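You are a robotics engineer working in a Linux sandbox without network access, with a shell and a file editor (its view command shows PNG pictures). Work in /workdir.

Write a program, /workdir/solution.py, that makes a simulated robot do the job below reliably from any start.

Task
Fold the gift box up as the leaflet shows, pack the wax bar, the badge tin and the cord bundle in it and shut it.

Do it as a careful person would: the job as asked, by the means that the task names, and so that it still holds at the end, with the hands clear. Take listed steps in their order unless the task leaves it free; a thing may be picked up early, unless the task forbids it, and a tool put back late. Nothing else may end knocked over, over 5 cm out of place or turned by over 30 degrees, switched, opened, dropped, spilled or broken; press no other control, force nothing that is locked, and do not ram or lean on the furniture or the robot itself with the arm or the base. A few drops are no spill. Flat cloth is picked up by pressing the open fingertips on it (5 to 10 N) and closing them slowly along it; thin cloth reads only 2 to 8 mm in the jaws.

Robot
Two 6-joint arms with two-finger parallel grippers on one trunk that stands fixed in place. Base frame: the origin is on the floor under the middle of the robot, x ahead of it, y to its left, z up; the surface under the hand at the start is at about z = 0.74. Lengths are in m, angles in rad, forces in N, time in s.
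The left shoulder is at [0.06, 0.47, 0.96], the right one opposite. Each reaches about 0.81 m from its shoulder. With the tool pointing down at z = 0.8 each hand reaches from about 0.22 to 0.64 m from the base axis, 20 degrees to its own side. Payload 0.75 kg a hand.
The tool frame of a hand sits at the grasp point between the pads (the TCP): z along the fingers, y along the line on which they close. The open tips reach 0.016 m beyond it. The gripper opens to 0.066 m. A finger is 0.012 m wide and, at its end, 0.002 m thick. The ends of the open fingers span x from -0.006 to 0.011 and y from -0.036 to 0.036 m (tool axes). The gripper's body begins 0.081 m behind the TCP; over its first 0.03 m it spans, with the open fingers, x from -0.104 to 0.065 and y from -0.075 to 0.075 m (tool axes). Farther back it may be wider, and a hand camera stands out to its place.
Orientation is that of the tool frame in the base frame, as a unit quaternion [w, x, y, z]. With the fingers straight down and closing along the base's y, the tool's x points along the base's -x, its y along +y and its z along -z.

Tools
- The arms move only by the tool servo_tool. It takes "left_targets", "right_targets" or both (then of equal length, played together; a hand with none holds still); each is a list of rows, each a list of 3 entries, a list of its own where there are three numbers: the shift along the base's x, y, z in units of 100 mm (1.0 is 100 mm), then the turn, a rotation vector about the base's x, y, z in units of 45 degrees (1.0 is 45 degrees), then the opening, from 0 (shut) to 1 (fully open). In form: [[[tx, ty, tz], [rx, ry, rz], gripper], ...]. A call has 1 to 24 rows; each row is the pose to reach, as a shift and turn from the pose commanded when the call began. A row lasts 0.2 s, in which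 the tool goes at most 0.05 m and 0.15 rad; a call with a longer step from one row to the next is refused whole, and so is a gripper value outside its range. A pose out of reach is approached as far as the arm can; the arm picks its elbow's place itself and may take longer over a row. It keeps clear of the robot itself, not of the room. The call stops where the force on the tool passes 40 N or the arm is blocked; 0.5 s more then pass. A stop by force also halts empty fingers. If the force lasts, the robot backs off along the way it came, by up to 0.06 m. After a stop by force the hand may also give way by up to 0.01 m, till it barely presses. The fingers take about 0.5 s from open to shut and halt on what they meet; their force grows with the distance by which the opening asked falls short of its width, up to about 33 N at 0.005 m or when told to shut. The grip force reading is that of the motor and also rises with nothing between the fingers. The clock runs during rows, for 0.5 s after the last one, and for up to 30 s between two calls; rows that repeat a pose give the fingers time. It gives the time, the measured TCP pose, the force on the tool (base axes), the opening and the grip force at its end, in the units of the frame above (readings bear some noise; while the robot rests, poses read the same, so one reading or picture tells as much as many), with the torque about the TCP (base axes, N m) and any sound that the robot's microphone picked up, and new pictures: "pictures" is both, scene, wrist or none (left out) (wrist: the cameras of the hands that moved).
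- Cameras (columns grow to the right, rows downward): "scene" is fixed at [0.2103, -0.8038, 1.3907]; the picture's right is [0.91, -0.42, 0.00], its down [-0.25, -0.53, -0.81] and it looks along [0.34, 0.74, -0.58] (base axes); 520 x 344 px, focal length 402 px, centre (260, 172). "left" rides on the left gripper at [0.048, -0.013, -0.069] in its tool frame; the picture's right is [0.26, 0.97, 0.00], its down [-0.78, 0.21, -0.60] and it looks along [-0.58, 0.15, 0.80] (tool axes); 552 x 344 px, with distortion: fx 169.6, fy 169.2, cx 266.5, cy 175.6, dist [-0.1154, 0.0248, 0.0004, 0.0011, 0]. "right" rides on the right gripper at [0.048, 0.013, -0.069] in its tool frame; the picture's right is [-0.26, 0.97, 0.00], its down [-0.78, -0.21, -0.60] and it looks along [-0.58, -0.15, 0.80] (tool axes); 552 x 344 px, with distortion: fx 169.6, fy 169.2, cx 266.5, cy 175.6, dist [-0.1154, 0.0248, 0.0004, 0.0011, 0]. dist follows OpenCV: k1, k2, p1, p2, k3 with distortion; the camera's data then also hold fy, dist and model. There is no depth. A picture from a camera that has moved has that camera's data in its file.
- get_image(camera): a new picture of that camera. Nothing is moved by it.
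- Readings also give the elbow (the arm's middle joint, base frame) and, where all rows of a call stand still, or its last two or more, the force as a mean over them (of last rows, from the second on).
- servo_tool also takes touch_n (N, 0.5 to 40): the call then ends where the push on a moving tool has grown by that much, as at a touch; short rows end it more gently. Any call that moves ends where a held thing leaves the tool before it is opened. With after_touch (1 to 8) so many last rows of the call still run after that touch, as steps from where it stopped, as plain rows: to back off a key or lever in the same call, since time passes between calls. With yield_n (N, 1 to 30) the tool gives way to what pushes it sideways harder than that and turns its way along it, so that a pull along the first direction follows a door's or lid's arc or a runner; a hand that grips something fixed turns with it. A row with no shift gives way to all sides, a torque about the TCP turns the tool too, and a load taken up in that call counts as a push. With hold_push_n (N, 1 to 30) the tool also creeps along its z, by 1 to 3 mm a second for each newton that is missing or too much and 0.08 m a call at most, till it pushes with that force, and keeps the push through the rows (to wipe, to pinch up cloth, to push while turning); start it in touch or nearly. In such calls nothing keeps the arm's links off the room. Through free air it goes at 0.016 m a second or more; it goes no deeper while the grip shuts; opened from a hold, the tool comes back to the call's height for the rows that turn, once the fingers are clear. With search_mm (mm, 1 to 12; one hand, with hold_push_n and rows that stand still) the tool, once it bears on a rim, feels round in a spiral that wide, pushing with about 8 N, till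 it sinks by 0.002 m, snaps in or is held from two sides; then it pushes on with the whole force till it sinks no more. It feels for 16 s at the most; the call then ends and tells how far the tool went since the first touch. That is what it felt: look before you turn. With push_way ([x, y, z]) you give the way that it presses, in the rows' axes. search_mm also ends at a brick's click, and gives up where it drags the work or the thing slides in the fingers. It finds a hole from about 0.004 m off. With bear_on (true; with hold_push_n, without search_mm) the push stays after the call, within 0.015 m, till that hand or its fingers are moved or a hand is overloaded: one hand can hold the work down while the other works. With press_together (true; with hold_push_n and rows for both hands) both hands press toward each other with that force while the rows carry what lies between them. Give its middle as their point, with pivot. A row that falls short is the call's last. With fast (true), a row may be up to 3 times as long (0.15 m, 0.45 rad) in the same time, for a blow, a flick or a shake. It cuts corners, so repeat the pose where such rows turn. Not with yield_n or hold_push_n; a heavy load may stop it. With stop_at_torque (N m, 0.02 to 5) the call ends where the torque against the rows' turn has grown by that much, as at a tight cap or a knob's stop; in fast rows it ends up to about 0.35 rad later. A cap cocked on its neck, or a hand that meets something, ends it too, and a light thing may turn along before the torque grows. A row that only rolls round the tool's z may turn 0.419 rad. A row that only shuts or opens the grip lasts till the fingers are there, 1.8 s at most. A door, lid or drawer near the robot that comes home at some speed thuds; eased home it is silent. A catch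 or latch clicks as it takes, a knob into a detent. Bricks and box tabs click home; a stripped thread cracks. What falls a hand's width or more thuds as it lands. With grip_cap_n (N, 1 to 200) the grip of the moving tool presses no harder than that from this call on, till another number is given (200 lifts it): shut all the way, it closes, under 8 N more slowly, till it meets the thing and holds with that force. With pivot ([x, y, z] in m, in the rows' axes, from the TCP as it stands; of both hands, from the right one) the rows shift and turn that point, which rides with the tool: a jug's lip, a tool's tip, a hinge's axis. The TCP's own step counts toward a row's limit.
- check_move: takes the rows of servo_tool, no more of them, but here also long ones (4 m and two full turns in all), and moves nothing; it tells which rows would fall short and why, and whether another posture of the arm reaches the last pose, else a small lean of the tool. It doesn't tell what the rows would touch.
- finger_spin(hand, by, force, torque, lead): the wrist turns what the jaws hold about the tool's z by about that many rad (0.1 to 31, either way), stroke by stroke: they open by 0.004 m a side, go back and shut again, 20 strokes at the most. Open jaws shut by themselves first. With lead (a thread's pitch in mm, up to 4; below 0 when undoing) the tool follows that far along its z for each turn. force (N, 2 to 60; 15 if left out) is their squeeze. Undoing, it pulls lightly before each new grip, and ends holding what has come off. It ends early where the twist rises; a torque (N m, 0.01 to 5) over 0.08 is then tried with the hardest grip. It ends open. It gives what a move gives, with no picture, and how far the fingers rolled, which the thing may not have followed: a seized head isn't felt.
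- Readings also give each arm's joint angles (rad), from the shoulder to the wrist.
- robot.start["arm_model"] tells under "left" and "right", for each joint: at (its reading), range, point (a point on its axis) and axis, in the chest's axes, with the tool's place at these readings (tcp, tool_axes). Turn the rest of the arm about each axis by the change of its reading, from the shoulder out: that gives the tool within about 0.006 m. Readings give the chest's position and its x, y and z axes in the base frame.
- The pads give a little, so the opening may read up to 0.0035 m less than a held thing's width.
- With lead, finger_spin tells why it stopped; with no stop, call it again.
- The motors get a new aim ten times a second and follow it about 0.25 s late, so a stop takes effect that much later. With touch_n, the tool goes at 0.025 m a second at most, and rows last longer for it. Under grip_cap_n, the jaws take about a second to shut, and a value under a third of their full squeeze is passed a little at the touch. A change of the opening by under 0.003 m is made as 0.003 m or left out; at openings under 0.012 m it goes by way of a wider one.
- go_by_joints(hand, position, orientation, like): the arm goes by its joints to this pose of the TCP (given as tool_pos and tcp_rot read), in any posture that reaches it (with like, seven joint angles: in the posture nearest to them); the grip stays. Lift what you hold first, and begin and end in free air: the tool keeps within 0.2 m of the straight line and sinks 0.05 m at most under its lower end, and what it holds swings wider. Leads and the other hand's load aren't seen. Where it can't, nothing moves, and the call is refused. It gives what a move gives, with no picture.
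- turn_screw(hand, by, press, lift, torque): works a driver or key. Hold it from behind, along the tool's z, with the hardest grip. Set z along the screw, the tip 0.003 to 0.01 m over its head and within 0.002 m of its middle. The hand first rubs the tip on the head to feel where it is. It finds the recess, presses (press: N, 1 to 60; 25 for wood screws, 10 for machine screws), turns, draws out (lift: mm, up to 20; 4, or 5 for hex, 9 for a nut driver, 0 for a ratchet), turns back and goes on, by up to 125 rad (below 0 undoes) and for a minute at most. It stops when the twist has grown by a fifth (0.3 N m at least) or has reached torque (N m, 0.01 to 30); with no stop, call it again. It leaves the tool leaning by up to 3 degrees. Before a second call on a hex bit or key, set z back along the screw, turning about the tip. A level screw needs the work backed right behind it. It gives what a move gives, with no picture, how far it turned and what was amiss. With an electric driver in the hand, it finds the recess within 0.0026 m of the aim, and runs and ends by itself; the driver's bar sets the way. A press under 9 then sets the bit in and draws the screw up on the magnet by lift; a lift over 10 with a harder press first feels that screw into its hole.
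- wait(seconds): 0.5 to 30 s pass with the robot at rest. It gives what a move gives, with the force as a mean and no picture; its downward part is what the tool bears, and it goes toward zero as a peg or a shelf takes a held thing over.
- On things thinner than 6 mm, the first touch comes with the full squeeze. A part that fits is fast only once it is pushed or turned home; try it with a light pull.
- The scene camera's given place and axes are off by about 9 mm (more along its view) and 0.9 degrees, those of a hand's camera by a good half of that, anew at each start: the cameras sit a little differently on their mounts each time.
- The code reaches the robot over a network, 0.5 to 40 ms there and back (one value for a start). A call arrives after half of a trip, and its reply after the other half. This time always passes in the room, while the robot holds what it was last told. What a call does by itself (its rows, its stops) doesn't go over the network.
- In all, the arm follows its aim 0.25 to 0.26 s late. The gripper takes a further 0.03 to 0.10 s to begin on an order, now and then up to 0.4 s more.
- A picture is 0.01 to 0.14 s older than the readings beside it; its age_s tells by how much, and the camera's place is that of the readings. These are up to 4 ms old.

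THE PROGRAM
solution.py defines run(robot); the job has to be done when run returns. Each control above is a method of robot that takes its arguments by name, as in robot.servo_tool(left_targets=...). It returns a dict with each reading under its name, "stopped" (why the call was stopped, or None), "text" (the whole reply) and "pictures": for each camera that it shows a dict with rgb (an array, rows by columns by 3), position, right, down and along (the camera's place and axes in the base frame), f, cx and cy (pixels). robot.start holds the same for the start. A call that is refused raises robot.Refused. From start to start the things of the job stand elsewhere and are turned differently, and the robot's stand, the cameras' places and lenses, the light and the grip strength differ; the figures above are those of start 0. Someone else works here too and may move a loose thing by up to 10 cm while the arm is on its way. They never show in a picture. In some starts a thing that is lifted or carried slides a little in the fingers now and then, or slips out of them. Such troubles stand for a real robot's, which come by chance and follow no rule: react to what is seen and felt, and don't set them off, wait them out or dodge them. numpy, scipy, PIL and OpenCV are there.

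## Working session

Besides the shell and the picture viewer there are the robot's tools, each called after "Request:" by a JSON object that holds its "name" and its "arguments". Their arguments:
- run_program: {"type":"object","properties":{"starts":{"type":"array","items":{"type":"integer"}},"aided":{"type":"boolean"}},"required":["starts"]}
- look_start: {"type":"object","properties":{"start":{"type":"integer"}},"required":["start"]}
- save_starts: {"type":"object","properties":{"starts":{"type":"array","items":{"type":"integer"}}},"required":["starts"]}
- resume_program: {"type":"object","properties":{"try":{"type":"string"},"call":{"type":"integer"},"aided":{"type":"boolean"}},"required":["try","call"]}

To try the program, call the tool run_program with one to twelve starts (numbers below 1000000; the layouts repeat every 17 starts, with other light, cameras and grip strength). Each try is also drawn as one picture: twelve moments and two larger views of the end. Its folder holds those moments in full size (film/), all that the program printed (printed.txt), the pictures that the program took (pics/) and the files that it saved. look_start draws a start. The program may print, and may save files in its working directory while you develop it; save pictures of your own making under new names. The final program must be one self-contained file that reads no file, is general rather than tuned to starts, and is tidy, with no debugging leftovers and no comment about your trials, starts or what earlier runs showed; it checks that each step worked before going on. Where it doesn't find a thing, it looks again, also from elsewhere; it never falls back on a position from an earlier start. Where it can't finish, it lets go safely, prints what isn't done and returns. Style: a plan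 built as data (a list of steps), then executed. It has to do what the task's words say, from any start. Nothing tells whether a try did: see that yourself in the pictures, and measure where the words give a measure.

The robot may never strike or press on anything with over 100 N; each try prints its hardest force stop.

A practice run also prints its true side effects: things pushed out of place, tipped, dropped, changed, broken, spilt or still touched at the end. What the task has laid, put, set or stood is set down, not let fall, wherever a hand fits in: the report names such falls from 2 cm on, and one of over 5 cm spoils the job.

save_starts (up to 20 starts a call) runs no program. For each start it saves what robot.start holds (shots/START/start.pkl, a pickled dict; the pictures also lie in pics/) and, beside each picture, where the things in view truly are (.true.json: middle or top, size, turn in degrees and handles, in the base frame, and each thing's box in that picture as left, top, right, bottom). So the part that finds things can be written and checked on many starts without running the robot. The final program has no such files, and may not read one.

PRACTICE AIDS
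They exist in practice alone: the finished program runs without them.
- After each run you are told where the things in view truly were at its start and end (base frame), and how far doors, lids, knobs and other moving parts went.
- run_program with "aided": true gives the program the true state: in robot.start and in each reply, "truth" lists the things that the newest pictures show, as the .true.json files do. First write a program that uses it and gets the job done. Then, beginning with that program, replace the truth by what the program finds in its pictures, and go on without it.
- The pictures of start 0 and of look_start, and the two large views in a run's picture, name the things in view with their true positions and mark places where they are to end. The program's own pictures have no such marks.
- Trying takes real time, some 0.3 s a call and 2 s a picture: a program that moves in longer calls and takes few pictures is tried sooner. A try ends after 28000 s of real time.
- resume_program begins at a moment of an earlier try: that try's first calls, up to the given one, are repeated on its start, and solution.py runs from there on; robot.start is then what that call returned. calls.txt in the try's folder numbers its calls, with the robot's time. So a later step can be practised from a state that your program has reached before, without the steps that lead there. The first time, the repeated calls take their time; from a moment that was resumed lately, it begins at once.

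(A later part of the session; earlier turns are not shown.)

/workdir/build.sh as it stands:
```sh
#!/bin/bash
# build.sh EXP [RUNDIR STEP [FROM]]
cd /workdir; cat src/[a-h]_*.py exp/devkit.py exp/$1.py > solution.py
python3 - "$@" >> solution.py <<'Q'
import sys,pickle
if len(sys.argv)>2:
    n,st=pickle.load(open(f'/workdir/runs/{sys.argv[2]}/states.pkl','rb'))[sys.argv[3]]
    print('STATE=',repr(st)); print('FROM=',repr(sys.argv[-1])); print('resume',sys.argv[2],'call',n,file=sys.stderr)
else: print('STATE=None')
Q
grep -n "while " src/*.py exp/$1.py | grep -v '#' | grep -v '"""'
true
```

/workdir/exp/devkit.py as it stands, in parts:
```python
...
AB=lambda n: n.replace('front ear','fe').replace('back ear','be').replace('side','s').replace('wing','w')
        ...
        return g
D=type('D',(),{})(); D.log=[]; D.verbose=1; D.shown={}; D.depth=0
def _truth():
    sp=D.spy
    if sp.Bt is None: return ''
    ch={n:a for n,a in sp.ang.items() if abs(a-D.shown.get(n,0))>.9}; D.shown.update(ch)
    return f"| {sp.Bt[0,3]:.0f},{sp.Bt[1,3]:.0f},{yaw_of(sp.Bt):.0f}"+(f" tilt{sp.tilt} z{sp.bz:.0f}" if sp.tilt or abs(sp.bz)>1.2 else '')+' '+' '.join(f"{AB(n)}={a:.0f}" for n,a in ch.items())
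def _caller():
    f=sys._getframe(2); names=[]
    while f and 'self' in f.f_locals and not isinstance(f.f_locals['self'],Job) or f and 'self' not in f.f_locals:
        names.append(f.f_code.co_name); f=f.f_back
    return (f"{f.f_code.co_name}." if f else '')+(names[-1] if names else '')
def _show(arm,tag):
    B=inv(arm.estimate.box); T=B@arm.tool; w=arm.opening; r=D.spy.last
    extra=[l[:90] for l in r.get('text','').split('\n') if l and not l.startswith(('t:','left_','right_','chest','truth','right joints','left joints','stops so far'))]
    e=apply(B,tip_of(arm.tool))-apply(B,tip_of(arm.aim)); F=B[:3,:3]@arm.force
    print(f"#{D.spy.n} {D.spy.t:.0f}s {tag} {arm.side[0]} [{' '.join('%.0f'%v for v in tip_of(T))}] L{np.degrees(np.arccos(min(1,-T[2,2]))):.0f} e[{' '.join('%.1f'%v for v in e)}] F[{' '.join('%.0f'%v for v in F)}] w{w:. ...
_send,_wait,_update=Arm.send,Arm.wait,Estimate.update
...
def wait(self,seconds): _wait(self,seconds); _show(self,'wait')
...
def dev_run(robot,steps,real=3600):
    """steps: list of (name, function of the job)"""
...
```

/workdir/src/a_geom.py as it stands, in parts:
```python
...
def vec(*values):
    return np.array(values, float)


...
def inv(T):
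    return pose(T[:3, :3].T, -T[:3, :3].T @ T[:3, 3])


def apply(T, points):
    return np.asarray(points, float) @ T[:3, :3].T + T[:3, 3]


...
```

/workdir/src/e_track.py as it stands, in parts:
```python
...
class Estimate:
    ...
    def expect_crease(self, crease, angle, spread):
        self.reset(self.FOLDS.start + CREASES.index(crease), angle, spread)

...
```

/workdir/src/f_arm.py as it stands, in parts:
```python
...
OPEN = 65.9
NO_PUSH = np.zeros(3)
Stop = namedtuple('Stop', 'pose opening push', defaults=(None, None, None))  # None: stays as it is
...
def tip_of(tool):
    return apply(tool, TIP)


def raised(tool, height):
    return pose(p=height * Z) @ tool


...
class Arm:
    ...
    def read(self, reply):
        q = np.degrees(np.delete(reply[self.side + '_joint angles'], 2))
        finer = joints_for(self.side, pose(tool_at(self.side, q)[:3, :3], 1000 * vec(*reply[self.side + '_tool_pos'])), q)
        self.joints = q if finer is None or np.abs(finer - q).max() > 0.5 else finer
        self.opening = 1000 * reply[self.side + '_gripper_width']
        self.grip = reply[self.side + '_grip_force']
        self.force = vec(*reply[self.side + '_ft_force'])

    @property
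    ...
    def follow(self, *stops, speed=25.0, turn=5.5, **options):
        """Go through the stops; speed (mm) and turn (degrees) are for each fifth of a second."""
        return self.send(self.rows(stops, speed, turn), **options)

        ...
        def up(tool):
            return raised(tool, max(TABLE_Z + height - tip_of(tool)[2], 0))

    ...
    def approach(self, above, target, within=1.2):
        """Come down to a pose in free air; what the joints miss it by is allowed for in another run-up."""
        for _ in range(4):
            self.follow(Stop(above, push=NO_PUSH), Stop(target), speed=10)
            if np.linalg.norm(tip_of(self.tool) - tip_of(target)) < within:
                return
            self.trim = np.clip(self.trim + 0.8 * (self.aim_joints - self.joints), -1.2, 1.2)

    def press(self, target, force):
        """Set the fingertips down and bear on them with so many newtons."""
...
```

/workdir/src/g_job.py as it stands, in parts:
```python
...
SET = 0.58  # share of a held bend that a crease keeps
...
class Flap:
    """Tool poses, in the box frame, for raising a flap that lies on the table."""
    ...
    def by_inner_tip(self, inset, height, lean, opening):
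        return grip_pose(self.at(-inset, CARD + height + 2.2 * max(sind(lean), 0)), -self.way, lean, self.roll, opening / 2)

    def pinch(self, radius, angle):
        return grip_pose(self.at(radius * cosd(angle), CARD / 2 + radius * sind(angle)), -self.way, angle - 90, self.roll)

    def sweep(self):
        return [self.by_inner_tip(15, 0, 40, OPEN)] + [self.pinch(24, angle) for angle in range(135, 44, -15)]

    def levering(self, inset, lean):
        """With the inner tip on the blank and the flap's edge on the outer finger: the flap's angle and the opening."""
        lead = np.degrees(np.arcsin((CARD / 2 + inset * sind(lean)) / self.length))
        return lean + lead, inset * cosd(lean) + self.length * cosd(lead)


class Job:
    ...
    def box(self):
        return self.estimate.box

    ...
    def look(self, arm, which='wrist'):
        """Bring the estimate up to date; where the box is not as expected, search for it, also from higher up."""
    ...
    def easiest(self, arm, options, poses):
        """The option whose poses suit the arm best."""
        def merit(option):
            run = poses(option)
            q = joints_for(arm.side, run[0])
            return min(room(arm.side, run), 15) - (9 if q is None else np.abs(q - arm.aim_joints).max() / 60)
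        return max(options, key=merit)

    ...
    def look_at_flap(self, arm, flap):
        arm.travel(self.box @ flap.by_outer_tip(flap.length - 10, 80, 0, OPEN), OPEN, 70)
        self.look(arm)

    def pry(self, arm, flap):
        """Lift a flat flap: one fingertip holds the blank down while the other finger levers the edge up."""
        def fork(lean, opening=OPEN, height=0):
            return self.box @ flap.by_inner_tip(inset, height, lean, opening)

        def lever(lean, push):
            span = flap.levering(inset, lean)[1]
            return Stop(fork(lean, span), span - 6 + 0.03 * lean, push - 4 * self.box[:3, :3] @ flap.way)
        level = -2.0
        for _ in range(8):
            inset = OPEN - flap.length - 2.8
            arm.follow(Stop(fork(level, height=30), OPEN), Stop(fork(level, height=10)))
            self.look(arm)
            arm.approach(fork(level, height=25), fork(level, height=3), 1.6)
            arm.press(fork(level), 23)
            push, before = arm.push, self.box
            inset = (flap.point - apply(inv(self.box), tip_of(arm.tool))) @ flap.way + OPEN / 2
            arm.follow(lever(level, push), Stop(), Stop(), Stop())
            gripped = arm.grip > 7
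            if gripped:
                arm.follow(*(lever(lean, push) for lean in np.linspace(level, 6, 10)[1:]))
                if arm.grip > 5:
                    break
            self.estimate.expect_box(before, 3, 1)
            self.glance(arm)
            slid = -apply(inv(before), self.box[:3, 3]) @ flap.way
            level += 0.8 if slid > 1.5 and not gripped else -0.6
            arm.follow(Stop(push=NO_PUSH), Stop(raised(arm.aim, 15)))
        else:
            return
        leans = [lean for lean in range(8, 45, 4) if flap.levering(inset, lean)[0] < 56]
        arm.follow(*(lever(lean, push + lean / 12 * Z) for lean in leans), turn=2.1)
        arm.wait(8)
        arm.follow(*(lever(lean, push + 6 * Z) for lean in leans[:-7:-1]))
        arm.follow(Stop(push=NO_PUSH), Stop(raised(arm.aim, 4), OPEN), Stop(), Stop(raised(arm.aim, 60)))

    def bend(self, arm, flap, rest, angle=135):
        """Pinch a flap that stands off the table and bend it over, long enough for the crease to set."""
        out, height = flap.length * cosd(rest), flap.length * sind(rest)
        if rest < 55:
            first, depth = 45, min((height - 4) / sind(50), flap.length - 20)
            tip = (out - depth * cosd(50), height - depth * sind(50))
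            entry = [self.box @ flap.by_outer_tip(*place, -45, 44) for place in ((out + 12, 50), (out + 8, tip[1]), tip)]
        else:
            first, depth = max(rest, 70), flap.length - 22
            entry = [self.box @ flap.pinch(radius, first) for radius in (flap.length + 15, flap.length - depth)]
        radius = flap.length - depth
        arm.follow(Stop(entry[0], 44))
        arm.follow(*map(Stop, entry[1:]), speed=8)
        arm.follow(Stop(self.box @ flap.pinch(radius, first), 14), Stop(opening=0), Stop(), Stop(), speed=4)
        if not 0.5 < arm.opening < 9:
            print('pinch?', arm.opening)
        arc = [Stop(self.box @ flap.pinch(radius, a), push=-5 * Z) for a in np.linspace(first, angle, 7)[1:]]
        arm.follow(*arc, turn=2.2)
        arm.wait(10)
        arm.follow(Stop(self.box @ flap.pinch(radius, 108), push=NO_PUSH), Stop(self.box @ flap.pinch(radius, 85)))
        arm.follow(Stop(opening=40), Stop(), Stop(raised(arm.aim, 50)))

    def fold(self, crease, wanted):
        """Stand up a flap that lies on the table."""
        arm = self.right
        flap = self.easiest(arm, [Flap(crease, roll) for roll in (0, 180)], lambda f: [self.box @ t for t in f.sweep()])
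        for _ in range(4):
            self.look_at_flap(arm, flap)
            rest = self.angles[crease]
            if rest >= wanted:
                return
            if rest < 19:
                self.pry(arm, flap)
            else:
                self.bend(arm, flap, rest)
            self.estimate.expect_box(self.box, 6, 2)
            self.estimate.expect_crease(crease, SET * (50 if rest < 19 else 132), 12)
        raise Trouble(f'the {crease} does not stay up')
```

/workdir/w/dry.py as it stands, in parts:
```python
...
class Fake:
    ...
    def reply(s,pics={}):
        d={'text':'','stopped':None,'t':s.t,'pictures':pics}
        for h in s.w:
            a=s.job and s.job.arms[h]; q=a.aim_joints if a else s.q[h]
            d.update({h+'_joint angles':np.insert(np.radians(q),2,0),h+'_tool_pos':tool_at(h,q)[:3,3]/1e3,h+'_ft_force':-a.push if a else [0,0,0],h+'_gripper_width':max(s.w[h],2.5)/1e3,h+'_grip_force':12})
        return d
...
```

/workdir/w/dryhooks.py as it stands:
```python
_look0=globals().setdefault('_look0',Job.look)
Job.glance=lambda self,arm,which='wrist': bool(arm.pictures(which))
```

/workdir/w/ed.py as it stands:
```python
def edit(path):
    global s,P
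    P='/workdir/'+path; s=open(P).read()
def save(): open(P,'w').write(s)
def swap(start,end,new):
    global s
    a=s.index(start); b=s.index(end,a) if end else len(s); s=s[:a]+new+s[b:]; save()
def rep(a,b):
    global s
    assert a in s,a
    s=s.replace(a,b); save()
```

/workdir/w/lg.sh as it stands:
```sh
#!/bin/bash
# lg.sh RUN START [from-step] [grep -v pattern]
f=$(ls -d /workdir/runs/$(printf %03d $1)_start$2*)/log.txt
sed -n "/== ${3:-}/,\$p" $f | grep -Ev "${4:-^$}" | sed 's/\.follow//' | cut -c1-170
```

```bash
cd /workdir && python3 - <<'Q'
exec(open('w/ed.py').read())
edit('exp/devkit.py')
rep("""ch={n:a for n,a in sp.ang.items() if abs(a-D.shown.get(n,0))>.9}""","""ch={n:a for n,a in sp.ang.items() if abs(a-D.shown.get(n,0))>D.fine}""")
rep("D.verbose=1;","D.verbose=1; D.fine=.9;")
rep("""f"{AB(n)}={a:.0f}" for n,a in ch.items())""","""f"{AB(n)}={a:.{1 if D.fine<.5 else 0}f}" for n,a in ch.items())""")
Q
cat > exp/f3.py <<'Q'
import os
def test(j):
    D.fine=.05; print(os.getcwd())
    arm=j.right; crease='side'+j.near
    flap = j.easiest(arm, [Flap(crease, roll) for roll in (0, 180)], lambda f: [j.box @ t for t in f.sweep()])
    def fork(lean, opening=OPEN, height=0): return j.box @ flap.by_inner_tip(inset, height, lean, opening)
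    def lever(lean, push, over=6):
        span = flap.levering(inset, lean)[1]
        return Stop(fork(lean, span), span - over + 0.03 * lean, push)
    for level,over,leans in ((-3.2,9,[]),(-2.2,6,[6,10,14,18])):
        j.look_at_flap(arm,flap)
        inset = OPEN - flap.length - 2.8
        arm.follow(Stop(fork(level, height=30), OPEN), Stop(fork(level, height=10)))
        j.look(arm)
        arm.approach(fork(level, height=25), fork(level, height=3), 1.6)
        arm.press(fork(level), 25)
        push=arm.push
        inset = (flap.point - apply(inv(j.box), tip_of(arm.tool))) @ flap.way + OPEN / 2
        arm.follow(lever(level, push, over), Stop(), Stop(), Stop())
        if not leans:
            for _ in range(3): arm.wait(2)
        for lean in leans:
            arm.follow(lever(lean,push),turn=1)
            for _ in range(3): arm.wait(2)
        arm.follow(Stop(push=NO_PUSH), Stop(raised(arm.aim, 4), OPEN), Stop(), Stop(raised(arm.aim, 60)))
STEPS=[('side1',test)]
def run(robot): dev_run(robot,STEPS,900)
Q
./build.sh f3 024_start7 side1 && timeout 280 python3 w/dry.py 7 | grep -v '^#'
```

```text
== side1 at call 10
/workdir
END call 46 real 0s s+=0 back=-0 be+=0 front=0 fe+=0 s-=0 rim=-0 be-=0 inner=-0 fe-=0 lid=0
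close: {}resume 024_start7 call 10
```

Request:
{"name": "resume_program", "arguments": {"try": "024_start7", "call": 10, "aided": true}}

```text
start 7: the program ran to its end; ended at 90 s after 38 calls; force stops 0; side effects: none; picture: runs/025_start7/film.png
truly, at the start (base frame, m): gift box middle [0.39, -0.269, 0.741], turned 163.0 degrees; wax bar middle [0.559, 0.059, 0.749], turned -61.0 degrees; gift box inside top [0.39, -0.27, 0.743], turned 163.0 degrees; badge tin middle [0.614, -0.123, 0.749], turned 26.0 degrees; cord bundle middle [0.511, -0.057, 0.749], turned -6.0 degrees; gift box right side middle [0.292, -0.24, 0.741], turned to -0.0 degrees (shut 90.0, open 0.0); gift box back wall middle [0.36, -0.371, 0.741], turned to -0.0 degrees (shut 90.0, open 0.0); gift box right back ear middle [0.262, -0.342, 0.741], turned to 0.0 degrees (shut 90.0, open 0.0); gift box front wall middle [0.421, -0.166, 0.741], turned to -0.0 degrees (shut 90.0, open 0.0); gift box right front ear middle [0.323, -0.137, 0.741], turned to -0.0 degrees (shut 90.0, open 0.0); gift box left side middle [0.488, -0.298, 0.741], turned to -0.0 degrees (shut 90.0, open 0.0); gift box wall top middle [0.429, -0.138, 0.741], turned to -0.0 degrees (shut 90.0, open 0.0); gift box left back ear middle [0.457, -0.4, 0.741], turned to 0.0 degrees (shut 90.0, open 0.0); gift box inner wall middle [0.437, -0.111, 0.741], turned to 0.0 degrees (shut 90.0, open 0.0); gift box left front ear middle [0.518, -0.195, 0.741], turned to -0.0 degrees (shut 90.0, open 0.0); gift box lid middle [0.331, -0.469, 0.741], turned to 0.0 degrees (shut 90.0, open 0.0)
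truly, at the end (base frame, m): gift box middle [0.451, -0.295, 0.742], turned 159.0 degrees; wax bar middle [0.559, 0.059, 0.749], turned -61.0 degrees; gift box inside top [0.45, -0.297, 0.743], turned 159.0 degrees; badge tin middle [0.614, -0.123, 0.749], turned 26.0 degrees; cord bundle middle [0.511, -0.057, 0.749], turned -6.0 degrees; gift box right side middle [0.356, -0.259, 0.746], turned to 9.2 degrees (shut 90.0, open 0.0); gift box right front ear middle [0.394, -0.158, 0.746], turned to 0.1 degrees (shut 90.0, open 0.0); gift box right back ear middle [0.318, -0.359, 0.746], turned to 0.1 degrees (shut 90.0, open 0.0); gift box front wall middle [0.489, -0.195, 0.742], turned to 0.0 degrees (shut 90.0, open 0.0); gift box back wall middle [0.413, -0.395, 0.742], turned to -0.0 degrees (shut 90.0, open 0.0); gift box wall top middle [0.499, -0.168, 0.742], turned to -0.0 degrees (shut 90.0, open 0.0); gift box inner wall middle [0.51, -0.141, 0.742], turned to -0.0 degrees (shut 90.0, open 0.0); gift box left side middle [0.547, -0.331, 0.742], turned to 0.0 degrees (shut 90.0, open 0.0); gift box right lid wing middle [0.29, -0.461, 0.742], turned to 0.0 degrees (shut 90.0, open 0.0); gift box left front ear middle [0.585, -0.231, 0.742], turned to 0.0 degrees (shut 90.0, open 0.0); gift box left back ear middle [0.508, -0.431, 0.742], turned to 0.1 degrees (shut 90.0, open 0.0)
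truly, parts that move: gift box right side turns from 90 (shut) to 0 (open) degrees: -0 at the start, -0 to 24.4 on the way, 9.2 at the end; gift box back wall turns from 90 (shut) to 0 (open) degrees: -0 at the start, -0 to -0 on the way, -0 at the end; gift box right back ear turns from 90 (shut) to 0 (open) degrees: 0 at the start, 0 to 0.1 on the way, 0.1 at the end; gift box front wall turns from 90 (shut) to 0 (open) degrees: -0 at the start, -0 to -0 on the way, 0 at the end; gift box right front ear turns from 90 (shut) to 0 (open) degrees: -0 at the start, -0 to 0.1 on the way, 0.1 at the end; gift box left side turns from 90 (shut) to 0 (open) degrees: -0 at the start, -0 to -0 on the way, 0 at the end; gift box wall top turns from 90 (shut) to 0 (open) degrees: -0 at the start, -0 to -0 on the way, -0 at the end; gift box left back ear turns from 90 (shut) to 0 (open) degrees: 0 at the start, 0 to 0.1 on the way, 0.1 at the end
#48 90s _run_module_as_main r [96 -1 74] L18 e[1.3 -0.6 0.3] F[0 -0 -4] w66.0/0 | 451,-295,159 s+=9.2
END call 48 real 56s s+=9 back=-0 be+=0 front=0 fe+=0 s-=0 rim=-0 be-=0 inner=-0 fe-=0 lid=0 w+=0
```

```bash
cd /workdir && w/lg.sh 25 7 side1 'look_at_flap|approach' | sed 's/_run_module_as_main//' | head -60
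```

```text
== side1 at call 10
/workdir/runs/025_start7
#12 look r 133/4/1 moved[-1.  -0.4 -0. ] err[-0.1 -1.1 -0.5] 
#13 25s  r [98 -1 12] L3 e[0.6 -1.0 1.3] F[-2 -1 1] w66.0/0 | 448,-296,159 
#14 look r 114/1/1 moved[-0.6  0.2 -0. ] err[-0.8 -0.9 -0.5] 
#15 28s  r [98 -0 4] L3 e[1.1 -0.2 0.1] F[-1 -1 2] w66.0/0 | 448,-296,159 
#16 29s  r [99 0 1] L3 e[1.5 0.2 0.3] F[-1 -1 26] w65.5/0 | 448,-296,159 
#17 30s  r [102 0 1] L3 e[5.2 0.0 -0.0] F[4 2 27] w55.0/7 | 446,-294,159 s+=0.0
#18 33s wait r [102 0 1] L3 e[5.1 0.0 -0.0] F[5 2 26] w55.0/8 | 446,-294,159 
#19 35s wait r [102 0 1] L3 e[5.1 0.1 0.0] F[5 2 26] w55.0/7 | 446,-294,159 
#20 38s wait r [102 0 1] L3 e[5.1 0.1 0.0] F[4 1 27] w55.0/7 | 446,-294,159 
#21 40s  r [99 -0 61] L3 e[2.2 -0.1 -0.3] F[1 -0 -4] w66.0/0 | 447,-295,159 s+=0.1
#24 look r 134/4/1 moved[-0.2  0.1 -0. ] err[ 0.  -1.7 -0.5] 
#25 44s  r [98 1 13] L2 e[0.6 0.7 1.4] F[-2 -0 2] w66.0/0 | 447,-295,159 
#26 look r 117/2/2 moved[-0.4  0.2 -0. ] err[-0.4 -1.5 -0.5] 
#27 46s  r [98 1 3] L2 e[0.9 0.6 -1.4] F[-0 0 2] w66.0/0 | 447,-295,159 
#28 48s  r [98 -0 5] L2 e[0.7 -0.4 0.3] F[0 -0 2] w66.0/0 | 447,-295,159 
#29 49s  r [98 -0 1] L2 e[0.6 -0.4 -0.3] F[-0 -0 20] w66.0/0 | 447,-295,159 
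#30 50s  r [98 -0 1] L2 e[0.6 -0.3 -0.4] F[-1 -2 24] w66.0/0 | 447,-295,159 
#31 52s  r [97 -0 1] L2 e[1.1 -0.1 -0.3] F[1 0 24] w61.9/15 | 446,-294,159 s+=0.2 fe+=0.1
#32 54s  r [97 0 6] L6 e[1.0 0.2 -0.5] F[4 3 23] w61.4/14 | 446,-294,159 s+=10.5
#33 56s wait r [97 0 6] L6 e[0.9 0.2 -0.5] F[5 3 23] w61.4/14 | 446,-294,159 s+=10.6
#34 59s wait r [97 0 6] L6 e[0.9 0.1 -0.5] F[5 3 25] w61.4/14 | 446,-294,159 
#35 61s wait r [97 0 6] L6 e[0.9 0.2 -0.5] F[4 2 23] w61.2/14 | 447,-294,159 
#36 63s  r [97 0 8] L10 e[0.9 0.2 -0.6] F[5 5 24] w61.0/13 | 447,-294,159 s+=15.0
#37 65s wait r [96 0 8] L10 e[0.9 0.2 -0.6] F[4 4 24] w61.0/12 | 447,-294,160 s+=15.1
#38 68s wait r [96 0 8] L10 e[0.8 0.2 -0.6] F[6 4 24] w61.0/12 | 447,-294,160 
#39 70s wait r [96 0 8] L10 e[0.8 0.2 -0.6] F[5 3 25] w60.7/12 | 447,-294,160 
#40 72s  r [96 0 10] L14 e[0.7 0.0 -0.7] F[5 5 24] w60.5/11 | 447,-294,160 s+=20.0
#41 74s wait r [96 0 10] L14 e[0.7 0.0 -0.7] F[4 5 25] w60.5/11 | 447,-294,160 s+=20.1
#42 77s wait r [96 -0 10] L14 e[0.6 -0.0 -0.7] F[6 5 25] w60.5/11 | 447,-294,160 s+=20.2
#43 79s wait r [96 -0 10] L14 e[0.5 -0.0 -0.7] F[5 4 25] w60.5/11 | 447,-294,160 
#44 81s  r [95 0 12] L17 e[0.3 0.2 -1.3] F[5 4 24] w60.0/10 | 447,-294,160 s+=24.3
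#45 83s wait r [95 0 12] L18 e[0.3 0.1 -1.3] F[5 4 24] w60.0/10 | 447,-294,160 
#46 86s wait r [94 0 12] L18 e[0.2 0.1 -1.3] F[4 3 24] w60.0/9 | 447,-294,160 
#47 88s wait r [94 0 12] L18 e[0.1 0.1 -1.3] F[5 4 25] w60.0/9 | 447,-294,160 s+=24.4
#48 90s  r [96 -1 74] L18 e[1.3 -0.6 0.3] F[0 -0 -4] w66.0/0 | 451,-295,159 s+=9.2
END call 48 real 56s s+=9 back=-0 be+=0 front=0 fe+=0 s-=0 rim=-0 be-=0 inner=-0 fe-=0 lid=0 w+=0
```

```bash
cd /workdir && python3 - <<'Q'
exec(open('w/ed.py').read())
edit('src/f_arm.py')
rep("""        self.force = vec(*reply[self.side + '_ft_force'])
""","""        self.force, self.moment = vec(*reply[self.side + '_ft_force']), vec(*reply[self.side + '_moment'])
""")
edit('exp/devkit.py')
rep("""F[{' '.join('%.0f'%v for v in F)}] w""","""F[{' '.join('%.0f'%v for v in F)}]{(' M[%.2f %.2f]'%tuple((B[:3,:3]@arm.moment)[:2])) if D.fine<.5 else ''} w""")
rep("""    while f and 'self' in f.f_locals and not isinstance(f.f_locals['self'],Job) or f and 'self' not in f.f_locals:
        names.append(f.f_code.co_name); f=f.f_back
    return (f"{f.f_code.co_name}." if f else '')+(names[-1] if names else '')""","""    while f and not isinstance(f.f_locals.get('self',f.f_locals.get('j')),Job):
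        names.append(f.f_code.co_name); f=f.f_back
    return (f"{f.f_code.co_name}." if f else '')+(names[-1] if names else '')""")
edit('w/dry.py')
rep("h+'_grip_force':12}","h+'_grip_force':12,h+'_moment':[0,0,0]}")
Q
cat > exp/f3.py <<'Q'
def test(j):
    D.fine=.25
    arm=j.right; crease='side'+j.far
    flap = j.easiest(arm, [Flap(crease, roll) for roll in (0, 180)], lambda f: [j.box @ t for t in f.sweep()])
    def fork(lean, opening=OPEN, height=0): return j.box @ flap.by_inner_tip(inset, height, lean, opening)
    def lever(lean, push, over=12):
        span = flap.levering(inset, lean)[1]
        return Stop(fork(lean, span), span - over, push)
    j.look_at_flap(arm,flap)
    inset = OPEN - flap.length - 2.8; level=-3.6
    arm.follow(Stop(fork(level, height=30), OPEN), Stop(fork(level, height=10)))
    j.look(arm)
    arm.approach(fork(level, height=25), fork(level, height=3), 1.6)
    arm.press(fork(level), 24)
    for level in (-3.2,-2.8,-2.4,-2,-1.6,-1.2,-.8,-1.4,-2,-2.6,-3.2,-2.6,-2):
        arm.follow(Stop(fork(level))); print(level)
    push=arm.push
    inset = (flap.point - apply(inv(j.box), tip_of(arm.tool))) @ flap.way + OPEN / 2
    arm.follow(lever(level, push), Stop(), Stop(), Stop(),grip_cap_n=14)
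    for lean in (6,14,22,30,38):
        miss=arm.force-vec(0,0,24)
        push=push+0.6*miss
        arm.follow(lever(lean,push),turn=1.2)
    arm.wait(6)
    arm.follow(Stop(push=NO_PUSH,opening=arm.opening+3), Stop(raised(arm.aim, 4), OPEN), Stop(), Stop(raised(arm.aim, 60)),grip_cap_n=200)
    arm.wait(2)
STEPS=[('side2',test)]
def run(robot): dev_run(robot,STEPS,900)
Q
./build.sh f3 024_start7 side2 && timeout 280 python3 w/dry.py 7 | grep -v '^#' | tail -3
```

```text
-2
END call 83 real 0s s+=80 back=-0 be+=-0 front=0 fe+=-0 s-=0 rim=-0 be-=0 inner=-0 fe-=0 lid=-0 w+=0
close: {}resume 024_start7 call 55
```

Request:
{"name": "resume_program", "arguments": {"try": "024_start7", "call": 55, "aided": true}}

```text
start 7: the program ran to its end; ended at 167 s after 29 calls; force stops 0; side effects: none; picture: runs/026_start7/film.png
truly, at the start (base frame, m): gift box middle [0.39, -0.269, 0.741], turned 163.0 degrees; wax bar middle [0.559, 0.059, 0.749], turned -61.0 degrees; gift box inside top [0.39, -0.27, 0.743], turned 163.0 degrees; badge tin middle [0.614, -0.123, 0.749], turned 26.0 degrees; cord bundle middle [0.511, -0.057, 0.749], turned -6.0 degrees; gift box right side middle [0.292, -0.24, 0.741], turned to -0.0 degrees (shut 90.0, open 0.0); gift box back wall middle [0.36, -0.371, 0.741], turned to -0.0 degrees (shut 90.0, open 0.0); gift box right back ear middle [0.262, -0.342, 0.741], turned to 0.0 degrees (shut 90.0, open 0.0); gift box front wall middle [0.421, -0.166, 0.741], turned to -0.0 degrees (shut 90.0, open 0.0); gift box right front ear middle [0.323, -0.137, 0.741], turned to -0.0 degrees (shut 90.0, open 0.0); gift box left side middle [0.488, -0.298, 0.741], turned to -0.0 degrees (shut 90.0, open 0.0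); gift box wall top middle [0.429, -0.138, 0.741], turned to -0.0 degrees (shut 90.0, open 0.0); gift box left back ear middle [0.457, -0.4, 0.741], turned to 0.0 degrees (shut 90.0, open 0.0); gift box inner wall middle [0.437, -0.111, 0.741], turned to 0.0 degrees (shut 90.0, open 0.0); gift box left front ear middle [0.518, -0.195, 0.741], turned to -0.0 degrees (shut 90.0, open 0.0); gift box lid middle [0.331, -0.469, 0.741], turned to 0.0 degrees (shut 90.0, open 0.0)
truly, at the end (base frame, m): gift box middle [0.328, -0.312, 0.742], turned 165.0 degrees; wax bar middle [0.559, 0.059, 0.749], turned -61.0 degrees; gift box inside top [0.328, -0.314, 0.743], turned 165.0 degrees; badge tin middle [0.614, -0.123, 0.749], turned 26.0 degrees; cord bundle middle [0.511, -0.057, 0.749], turned -6.0 degrees; gift box left side middle [0.427, -0.338, 0.744], turned to 5.7 degrees (shut 90.0, open 0.0); gift box left back ear middle [0.4, -0.441, 0.744], turned to 0.1 degrees (shut 90.0, open 0.0); gift box left front ear middle [0.454, -0.233, 0.744], turned to 0.1 degrees (shut 90.0, open 0.0); gift box back wall middle [0.301, -0.416, 0.742], turned to -0.0 degrees (shut 90.0, open 0.0); gift box front wall middle [0.355, -0.208, 0.742], turned to 0.1 degrees (shut 90.0, open 0.0); gift box right side middle [0.249, -0.292, 0.767], turned to 79.3 degrees (shut 90.0, open 0.0); gift box wall top middle [0.362, -0.18, 0.742], turned to -0.0 degrees (shut 90.0, open 0.0); gift box right back ear middle [0.223, -0.395, 0.767], turned to -0.3 degrees (shut 90.0, open 0.0); gift box inner wall middle [0.369, -0.153, 0.742], turned to -0.0 degrees (shut 90.0, open 0.0); gift box right front ear middle [0.276, -0.188, 0.767], turned to -0.3 degrees (shut 90.0, open 0.0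); gift box left lid wing middle [0.364, -0.541, 0.742], turned to 0.1 degrees (shut 90.0, open 0.0)
truly, parts that move: gift box right side turns from 90 (shut) to 0 (open) degrees: -0 at the start, -0 to 134.5 on the way, 79.3 at the end; gift box back wall turns from 90 (shut) to 0 (open) degrees: -0 at the start, -0.2 to 0.1 on the way, -0 at the end; gift box right back ear turns from 90 (shut) to 0 (open) degrees: 0 at the start, -0.3 to 0.1 on the way, -0.3 at the end; gift box front wall turns from 90 (shut) to 0 (open) degrees: -0 at the start, -0 to 0.1 on the way, 0.1 at the end; gift box right front ear turns from 90 (shut) to 0 (open) degrees: -0 at the start, -0.3 to 0.1 on the way, -0.3 at the end; gift box left side turns from 90 (shut) to 0 (open) degrees: -0 at the start, -0 to 20.4 on the way, 5.7 at the end; gift box wall top turns from 90 (shut) to 0 (open) degrees: -0 at the start, -0 to -0 on the way, -0 at the end; gift box left back ear turns from 90 (shut) to 0 (open) degrees: 0 at the start, 0 to 0.1 on the way, 0.1 at the end
#84 167s wait r [-87 3 81] L37 e[0.8 2.6 -2.0] F[-1 0 -4] M[-0.06 -0.03] w66.0/0 | 328,-312,165 
END call 84 real 29s s+=79 back=-0 be+=-0 front=0 fe+=-0 s-=6 rim=-0 be-=0 inner=-0 fe-=0 lid=-0 w+=0 w-=0
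```

```bash
cd /workdir && w/lg.sh 26 7 side2 'look_at_flap|approach' | head -60
```

```text
== side2 at call 55
#57 look r 96/2/9 moved[ 0.9 -0.5  0. ] err[-4.2 -1.9 -0.9] 
#58 129s test r [-94 -1 11] L4 e[3.3 -1.4 -0.3] F[3 2 1] M[0.00 -0.01] w66.0/0 | 333,-312,166 
#59 look r 89/3/2 moved[0.3 0.1 0. ] err[-3.9 -1.8 -0.9] 
#62 135s test.press r [-98 0 2] L3 e[-1.1 0.1 0.6] F[2 -1 22] M[0.15 0.72] w65.5/0 | 333,-312,166 
#63 136s test r [-98 0 2] L3 e[-1.0 0.2 0.4] F[-3 -3 16] M[0.16 0.51] w65.8/0 | 333,-312,166 
-3.2
#64 136s test r [-98 0 1] L3 e[-0.6 0.2 -0.2] F[-4 -3 11] M[0.13 0.39] w66.0/0 | 333,-312,166 
-2.8
#65 137s test r [-98 1 1] L2 e[-0.2 0.5 -0.4] F[-6 -4 11] M[0.02 -0.52] w65.5/0 | 333,-312,166 
-2.4
#66 138s test r [-98 1 1] L2 e[-0.3 0.9 -0.6] F[-6 -5 12] M[-0.02 -0.49] w65.5/0 | 333,-312,166 
-2
#67 139s test r [-98 1 2] L2 e[-0.4 1.0 -0.5] F[-5 -3 12] M[-0.03 -0.56] w65.8/0 | 333,-312,166 
-1.6
#68 139s test r [-98 1 2] L1 e[-0.3 0.9 -0.4] F[-7 -4 11] M[0.05 -0.46] w65.5/0 | 333,-312,166 
-1.2
#69 140s test r [-98 1 2] L1 e[-0.2 0.9 -0.6] F[-7 -5 11] M[-0.04 -0.52] w65.5/0 | 333,-312,166 
-0.8
#70 141s test r [-98 1 2] L1 e[-0.4 0.9 -0.3] F[1 -0 20] M[-0.10 -0.55] w65.8/0 | 333,-312,166 
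-1.4
#71 142s test r [-98 1 1] L2 e[-0.3 0.9 -0.4] F[0 0 18] M[-0.06 -0.58] w65.5/0 | 333,-312,166 
-2
#72 142s test r [-98 1 1] L2 e[-0.6 0.7 -0.5] F[4 2 20] M[-0.00 0.51] w65.8/0 | 332,-312,166 
-2.6
#73 143s test r [-98 1 1] L3 e[-0.7 0.8 -0.0] F[4 2 20] M[0.11 0.70] w65.8/0 | 332,-312,166 
-3.2
#74 144s test r [-98 1 1] L2 e[-0.5 0.8 -0.3] F[-5 -4 12] M[0.07 -0.15] w66.0/0 | 332,-312,166 
-2.6
#75 144s test r [-98 1 1] L2 e[-0.3 0.9 -0.5] F[-7 -4 12] M[-0.05 -0.50] w65.8/0 | 332,-312,166 
-2
#76 146s test r [-96 1 1] L2 e[-0.0 1.1 -0.6] F[-5 -3 12] M[-0.02 -0.54] w62.9/12 | 333,-312,166 s-=0.5
#77 148s test r [-96 1 6] L6 e[-0.1 1.0 -0.4] F[-6 -4 14] M[0.04 -0.69] w62.6/14 | 332,-312,166 s-=10.5
#78 150s test r [-95 1 10] L14 e[0.1 1.0 -0.9] F[-2 -1 22] M[0.29 -0.91] w61.9/12 | 332,-312,166 s-=20.4
#79 152s test r [-91 1 12] L21 e[2.2 0.9 -3.1] F[1 -2 16] M[0.24 -0.45] w50.9/0 | 332,-312,165 s-=5.7
#80 154s test r [-89 1 15] L28 e[1.9 1.0 -4.1] F[-3 1 19] M[0.10 -0.28] w49.9/0 | 332,-312,165 
#81 156s test r [-87 1 17] L36 e[1.5 0.6 -5.3] F[-5 1 26] M[0.12 -0.30] w48.7/0 | 332,-312,165 
#82 162s wait r [-86 1 17] L36 e[1.9 0.5 -5.4] F[-5 2 27] M[0.12 -0.33] w48.5/0 | 331,-312,165 
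#83 165s test r [-87 3 80] L38 e[0.7 2.5 -2.9] F[-1 0 -4] M[-0.09 -0.02] w66.0/0 | 328,-312,165 s+=79.3
#84 167s wait r [-87 3 81] L37 e[0.8 2.6 -2.0] F[-1 0 -4] M[-0.06 -0.03] w66.0/0 | 328,-312,165 
END call 84 real 29s s+=79 back=-0 be+=-0 front=0 fe+=-0 s-=6 rim=-0 be-=0 inner=-0 fe-=0 lid=-0 w+=0 w-=0
```

```bash
cd /workdir && python3 - <<'Q'
exec(open('w/ed.py').read())
edit('src/g_job.py')
swap("    def pry(self, arm, flap):","    def bend(self",'''    def pry(self, arm, flap):
        """Lift a flat flap: one fingertip holds the blank down while the other finger levers the edge up."""
        def fork(lean, opening=OPEN, height=0):
            return self.box @ flap.by_inner_tip(inset, height, lean, opening)

        def lever(lean):
            span = flap.levering(inset, lean)[1]
            return Stop(fork(lean, span), span - 11)

        def level_by_feel():
            for lean in np.arange(-3.4, -0.9, 0.4):
                arm.follow(Stop(fork(lean)))
                if arm.moment @ self.box[:3, :3] @ np.cross(flap.way, Z) < -0.33:
                    return lean
        inset = min(OPEN - flap.length - 3, 17)
        arm.follow(Stop(fork(-3.8, height=30), OPEN), Stop(fork(-3.8, height=10)))
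        self.look(arm)
        arm.approach(fork(-3.8, height=25), fork(-3.8, height=4), 1.6)
        arm.press(fork(-3.8, height=1.4), 24)
        inset = (flap.point - apply(inv(self.box), tip_of(arm.tool))) @ flap.way + OPEN / 2
        level = level_by_feel()
        if level is not None:
            arm.follow(lever(level), Stop(), Stop(), Stop(), grip_cap_n=15)
            for last, lean in zip((level, 11, 19, 27, 35), (11, 19, 27, 35, 42)):
                if arm.grip < 5 or flap.levering(inset, last)[0] > 50:
                    break
                arm.follow(*map(lever, np.linspace(last, lean, 4)[1:]), turn=1.3)
                arm.wait(4 if arm.grip > 5 else 0.5)
            arm.follow(Stop(opening=min(arm.opening + 3, OPEN)), Stop(), grip_cap_n=200)
        arm.follow(Stop(push=NO_PUSH), Stop(raised(arm.aim, 4), OPEN), Stop(), Stop(raised(arm.aim, 60)))

''')
rep("""        if not 0.5 < arm.opening < 9:
            print('pinch?', arm.opening)
        arc = [Stop(self.box @ flap.pinch(radius, a), push=-5 * Z) for a in np.linspace(first, angle, 7)[1:]]
        arm.follow(*arc, turn=2.2)
        arm.wait(10)
        arm.follow(Stop(self.box @ flap.pinch(radius, 108), push=NO_PUSH), Stop(self.box @ flap.pinch(radius, 85)))
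""","""        if 0.5 < arm.opening < 9:
            arc = [Stop(self.box @ flap.pinch(radius, a), push=-5 * Z) for a in np.linspace(first, angle, 7)[1:]]
            arm.follow(*arc, turn=2.2)
            arm.wait(10)
            arm.follow(Stop(self.box @ flap.pinch(radius, 108), push=NO_PUSH), Stop(self.box @ flap.pinch(radius, 85)))
""")
rep("rest, angle=135)","rest, angle=139)")
rep("""        for _ in range(4):
            self.look_at_flap(arm, flap)""","""        for _ in range(8):
            self.look_at_flap(arm, flap)""")
rep("""            self.estimate.expect_crease(crease, SET * (50 if rest < 19 else 132), 12)""",
"""            self.estimate.expect_crease(crease, *((20, 10) if rest < 19 else (75, 15)))""")
Q
./build.sh f2 && timeout 280 python3 w/dry.py 7 0 | grep -v '^#' | tail -20
```

```text
== find at call 2
== park at call 2
== drag at call 3
== side1 at call 10
== align at call 37
place [ 331.1 -315.2] 165.0
== side2 at call 44
END call 71 real 4s 
close: {}
== find at call 2
== park at call 2
== drag at call 3
== side1 at call 24
== align at call 51
place [ 471.3 -418.2] 150.0
== side2 at call 59
END call 86 real 4s 
close: {}
```

Request:
{"name": "run_program", "arguments": {"starts": [0,2,7], "aided": true}}

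```text
start 0: the program ran to its end; ended at 314 s after 161 calls; force stops 0; side effects: none; picture: runs/027_start0/film.png
truly, at the start (base frame, m): gift box middle [0.423, -0.214, 0.741], turned 26.0 degrees; wax bar middle [0.605, 0.078, 0.749], turned -110.0 degrees; gift box inside top [0.422, -0.213, 0.743], turned 26.0 degrees; badge tin middle [0.432, 0.215, 0.749], turned -55.0 degrees; cord bundle middle [0.718, 0.209, 0.749], turned 79.0 degrees; gift box back wall middle [0.376, -0.118, 0.741], turned to -0.0 degrees (shut 90.0, open 0.0); gift box right back ear middle [0.468, -0.074, 0.741], turned to 0.0 degrees (shut 90.0, open 0.0); gift box left back ear middle [0.284, -0.162, 0.741], turned to 0.0 degrees (shut 90.0, open 0.0); gift box lid middle [0.332, -0.026, 0.741], turned to 0.0 degrees (shut 90.0, open 0.0); gift box right side middle [0.515, -0.17, 0.741], turned to -0.0 degrees (shut 90.0, open 0.0); gift box left side middle [0.33, -0.258, 0.741], turned to -0.0 degrees (shut 90.0, open 0.0); gift box right lid wing middle [0.414, 0.017, 0.741], turned to 0.0 degrees (shut 90.0, open 0.0); gift box left lid wing middle [0.248, -0.062, 0.741], turned to 0.0 degrees (shut 90.0, open 0.0); gift box front wall middle [0.469, -0.311, 0.741], turned to -0.0 degrees (shut 90.0, open 0.0); gift box right front ear middle [0.561, -0.267, 0.741], turned to -0.0 degrees (shut 90.0, open 0.0); gift box left front ear middle [0.377, -0.355, 0.741], turned to -0.0 degrees (shut 90.0, open 0.0)
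truly, at the end (base frame, m): gift box middle [0.481, -0.429, 0.742], turned 149.0 degrees; wax bar middle [0.605, 0.078, 0.749], turned -110.0 degrees; gift box inside top [0.48, -0.43, 0.743], turned 149.0 degrees; badge tin middle [0.432, 0.215, 0.749], turned -55.0 degrees; cord bundle middle [0.718, 0.209, 0.749], turned 79.0 degrees; gift box right side middle [0.412, -0.388, 0.767], turned to 81.8 degrees (shut 90.0, open 0.0); gift box right front ear middle [0.466, -0.295, 0.767], turned to -1.1 degrees (shut 90.0, open 0.0); gift box right back ear middle [0.357, -0.479, 0.767], turned to -1.0 degrees (shut 90.0, open 0.0); gift box front wall middle [0.535, -0.336, 0.742], turned to 0.0 degrees (shut 90.0, open 0.0); gift box back wall middle [0.426, -0.521, 0.742], turned to -0.0 degrees (shut 90.0, open 0.0); gift box left side middle [0.552, -0.471, 0.766], turned to 76.6 degrees (shut 90.0, open 0.0); gift box wall top middle [0.55, -0.312, 0.742], turned to -0.0 degrees (shut 90.0, open 0.0); gift box inner wall middle [0.565, -0.287, 0.742], turned to -0.0 degrees (shut 90.0, open 0.0); gift box left front ear middle [0.607, -0.379, 0.766], turned to -1.0 degrees (shut 90.0, open 0.0); gift box left back ear middle [0.497, -0.563, 0.766], turned to -1.0 degrees (shut 90.0, open 0.0); gift box right lid wing middle [0.293, -0.565, 0.742], turned to 0.3 degrees (shut 90.0, open 0.0)
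truly, parts that move: gift box back wall turns from 90 (shut) to 0 (open) degrees: -0 at the start, -0.1 to 0.2 on the way, -0 at the end; gift box right back ear turns from 90 (shut) to 0 (open) degrees: 0 at the start, -5 to 0.1 on the way, -1 at the end; gift box left back ear turns from 90 (shut) to 0 (open) degrees: 0 at the start, -5 to 0.1 on the way, -1 at the end; gift box lid turns from 90 (shut) to 0 (open) degrees: 0 at the start, 0 to 0.1 on the way, -0 at the end; gift box right side turns from 90 (shut) to 0 (open) degrees: -0 at the start, -0 to 138 on the way, 81.8 at the end; gift box left side turns from 90 (shut) to 0 (open) degrees: -0 at the start, -0 to 138 on the way, 76.6 at the end; gift box right lid wing turns from 90 (shut) to 0 (open) degrees: 0 at the start, 0 to 0.3 on the way, 0.3 at the end; gift box left lid wing turns from 90 (shut) to 0 (open) degrees: 0 at the start, 0 to 0.4 on the way, 0.4 at the end
#161 look r 139/6/10 moved[-1.8 -2.5  0. ] err[-0.1  2.4  0.3] s+=84(82) s-=82(77)
END call 161 real 266s back=-0 be+=-1 be-=-1 lid=-0 s+=82 s-=77 w+=0 w-=0 front=0 fe+=-1 fe-=-1 rim=-0 inner=-0 flap=0

start 2: the program ran to its end; ended at 308 s after 171 calls; force stops 1, the hardest at 41 N; side effects: gift box left side is still touched; picture: runs/027_start2/film.png
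truly, at the start (base frame, m): gift box middle [0.399, -0.073, 0.741], turned 178.0 degrees; wax bar middle [0.434, 0.276, 0.749], turned -179.0 degrees; gift box inside top [0.399, -0.075, 0.743], turned 178.0 degrees; badge tin middle [0.579, 0.126, 0.749], turned 38.0 degrees; cord bundle middle [0.547, 0.277, 0.749], turned -89.0 degrees; gift box right side middle [0.297, -0.07, 0.741], turned to -0.0 degrees (shut 90.0, open 0.0); gift box inner wall middle [0.403, 0.092, 0.741], turned to 0.0 degrees (shut 90.0, open 0.0); gift box right front ear middle [0.3, 0.037, 0.741], turned to -0.0 degrees (shut 90.0, open 0.0); gift box front wall middle [0.402, 0.034, 0.741], turned to -0.0 degrees (shut 90.0, open 0.0); gift box right back ear middle [0.294, -0.177, 0.741], turned to 0.0 degrees (shut 90.0, open 0.0); gift box back wall middle [0.396, -0.18, 0.741], turned to -0.0 degrees (shut 90.0, open 0.0); gift box wall top middle [0.403, 0.063, 0.741], turned to -0.0 degrees (shut 90.0, open 0.0); gift box left side middle [0.501, -0.076, 0.741], turned to -0.0 degrees (shut 90.0, open 0.0); gift box left front ear middle [0.504, 0.032, 0.741], turned to -0.0 degrees (shut 90.0, open 0.0); gift box left back ear middle [0.498, -0.182, 0.741], turned to 0.0 degrees (shut 90.0, open 0.0); gift box right lid wing middle [0.301, -0.283, 0.741], turned to 0.0 degrees (shut 90.0, open 0.0)
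truly, at the end (base frame, m): gift box middle [0.319, -0.305, 0.743], turned 165.0 degrees; wax bar middle [0.434, 0.276, 0.749], turned -179.0 degrees; gift box inside top [0.318, -0.307, 0.744], turned 165.0 degrees; badge tin middle [0.579, 0.126, 0.749], turned 38.0 degrees; cord bundle middle [0.547, 0.277, 0.749], turned -89.0 degrees; gift box left side middle [0.378, -0.321, 0.764], turned to 125.7 degrees (shut 90.0, open 0.0); gift box left back ear middle [0.35, -0.424, 0.764], turned to 0.0 degrees (shut 90.0, open 0.0); gift box left front ear middle [0.406, -0.217, 0.764], turned to 0.0 degrees (shut 90.0, open 0.0); gift box back wall middle [0.291, -0.409, 0.743], turned to -0.2 degrees (shut 90.0, open 0.0); gift box front wall middle [0.347, -0.202, 0.742], turned to 0.1 degrees (shut 90.0, open 0.0); gift box right side middle [0.241, -0.284, 0.767], turned to 81.1 degrees (shut 90.0, open 0.0); gift box wall top middle [0.354, -0.174, 0.742], turned to -0.0 degrees (shut 90.0, open 0.0); gift box right back ear middle [0.213, -0.387, 0.767], turned to -1.0 degrees (shut 90.0, open 0.0); gift box right front ear middle [0.268, -0.18, 0.767], turned to -1.0 degrees (shut 90.0, open 0.0); gift box inner wall middle [0.362, -0.146, 0.742], turned to -0.0 degrees (shut 90.0, open 0.0); gift box lid middle [0.264, -0.507, 0.742], turned to 0.0 degrees (shut 90.0, open 0.0)
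truly, parts that move: gift box right side turns from 90 (shut) to 0 (open) degrees: -0 at the start, -0 to 138.1 on the way, 81.1 at the end; gift box inner wall turns from 90 (shut) to 0 (open) degrees: 0 at the start, 0 to 0 on the way, -0 at the end; gift box right front ear turns from 90 (shut) to 0 (open) degrees: -0 at the start, -4.9 to -0 on the way, -1 at the end; gift box front wall turns from 90 (shut) to 0 (open) degrees: -0 at the start, -0 to 0.2 on the way, 0.1 at the end; gift box right back ear turns from 90 (shut) to 0 (open) degrees: 0 at the start, -5.1 to 0 on the way, -1 at the end; gift box back wall turns from 90 (shut) to 0 (open) degrees: -0 at the start, -0.2 to 0.2 on the way, -0.2 at the end; gift box wall top turns from 90 (shut) to 0 (open) degrees: -0 at the start, -0 to -0 on the way, -0 at the end; gift box left side turns from 90 (shut) to 0 (open) degrees: -0 at the start, -0 to 125.7 on the way, 125.7 at the end
FAILED Trouble('the right arm halted: stopped in row 19 (right hand): the force on the tool passed its limit at 41 N (the readings are from after the stop);  [('<lambda>', 1126), ('fold', 1011), ('bend', 994), ('follow', 703), ('send', 1052), ('send', 683), ('send', 1052), ('send', 676), ('play', 673)]
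END call 171 real 249s s+=81 inner=-0 fe+=-1 front=0 be+=-1 back=-0 rim=-0 s-=126 fe-=0 be-=0 w+=1 lid=0 w-=0 flap=0

start 7: the program ran to its end; ended at 305 s after 200 calls; force stops 0; side effects: gift box right back ear is still touched; picture: runs/027_start7/film.png
truly, at the start (base frame, m): gift box middle [0.39, -0.269, 0.741], turned 163.0 degrees; wax bar middle [0.559, 0.059, 0.749], turned -61.0 degrees; gift box inside top [0.39, -0.27, 0.743], turned 163.0 degrees; badge tin middle [0.614, -0.123, 0.749], turned 26.0 degrees; cord bundle middle [0.511, -0.057, 0.749], turned -6.0 degrees; gift box right side middle [0.292, -0.24, 0.741], turned to -0.0 degrees (shut 90.0, open 0.0); gift box back wall middle [0.36, -0.371, 0.741], turned to -0.0 degrees (shut 90.0, open 0.0); gift box right back ear middle [0.262, -0.342, 0.741], turned to 0.0 degrees (shut 90.0, open 0.0); gift box front wall middle [0.421, -0.166, 0.741], turned to -0.0 degrees (shut 90.0, open 0.0); gift box right front ear middle [0.323, -0.137, 0.741], turned to -0.0 degrees (shut 90.0, open 0.0); gift box left side middle [0.488, -0.298, 0.741], turned to -0.0 degrees (shut 90.0, open 0.0); gift box wall top middle [0.429, -0.138, 0.741], turned to -0.0 degrees (shut 90.0, open 0.0); gift box left back ear middle [0.457, -0.4, 0.741], turned to 0.0 degrees (shut 90.0, open 0.0); gift box inner wall middle [0.437, -0.111, 0.741], turned to 0.0 degrees (shut 90.0, open 0.0); gift box left front ear middle [0.518, -0.195, 0.741], turned to -0.0 degrees (shut 90.0, open 0.0); gift box lid middle [0.331, -0.469, 0.741], turned to 0.0 degrees (shut 90.0, open 0.0)
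truly, at the end (base frame, m): gift box middle [0.27, -0.305, 0.742], turned 171.0 degrees; wax bar middle [0.559, 0.059, 0.749], turned -61.0 degrees; gift box inside top [0.27, -0.307, 0.743], turned 171.0 degrees; badge tin middle [0.614, -0.123, 0.749], turned 26.0 degrees; cord bundle middle [0.511, -0.057, 0.749], turned -6.0 degrees; gift box left side middle [0.371, -0.322, 0.746], turned to 9.9 degrees (shut 90.0, open 0.0); gift box left front ear middle [0.388, -0.216, 0.746], turned to 0.1 degrees (shut 90.0, open 0.0); gift box left back ear middle [0.354, -0.427, 0.746], turned to 0.1 degrees (shut 90.0, open 0.0); gift box front wall middle [0.288, -0.2, 0.742], turned to 0.0 degrees (shut 90.0, open 0.0); gift box back wall middle [0.253, -0.411, 0.741], turned to -0.0 degrees (shut 90.0, open 0.0); gift box right side middle [0.193, -0.293, 0.767], turned to 86.3 degrees (shut 90.0, open 0.0); gift box wall top middle [0.292, -0.171, 0.742], turned to -0.0 degrees (shut 90.0, open 0.0); gift box inner wall middle [0.297, -0.143, 0.742], turned to -0.0 degrees (shut 90.0, open 0.0); gift box right back ear middle [0.179, -0.399, 0.767], turned to 4.9 degrees (shut 90.0, open 0.0); gift box right front ear middle [0.21, -0.187, 0.767], turned to -1.0 degrees (shut 90.0, open 0.0); gift box left lid wing middle [0.327, -0.53, 0.742], turned to 0.2 degrees (shut 90.0, open 0.0)
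truly, parts that move: gift box right side turns from 90 (shut) to 0 (open) degrees: -0 at the start, -0 to 138 on the way, 86.3 at the end; gift box back wall turns from 90 (shut) to 0 (open) degrees: -0 at the start, -0.1 to 0.2 on the way, -0 at the end; gift box right back ear turns from 90 (shut) to 0 (open) degrees: 0 at the start, -4.9 to 10.3 on the way, 4.9 at the end; gift box front wall turns from 90 (shut) to 0 (open) degrees: -0 at the start, -0 to 0.2 on the way, 0 at the end; gift box right front ear turns from 90 (shut) to 0 (open) degrees: -0 at the start, -4.7 to 0.1 on the way, -1 at the end; gift box left side turns from 90 (shut) to 0 (open) degrees: -0 at the start, -0 to 28.1 on the way, 9.9 at the end; gift box wall top turns from 90 (shut) to 0 (open) degrees: -0 at the start, -0 to -0 on the way, -0 at the end; gift box left back ear turns from 90 (shut) to 0 (open) degrees: 0 at the start, 0 to 0.1 on the way, 0.1 at the end
FAILED Trouble('the side- does not stay up') [('<lambda>', 1126), ('fold', 1014)]
END call 200 real 250s s+=86 back=-0 be+=5 front=0 fe+=-1 s-=10 rim=-0 be-=0 inner=-0 fe-=0 lid=-0 w+=0 w-=0
```

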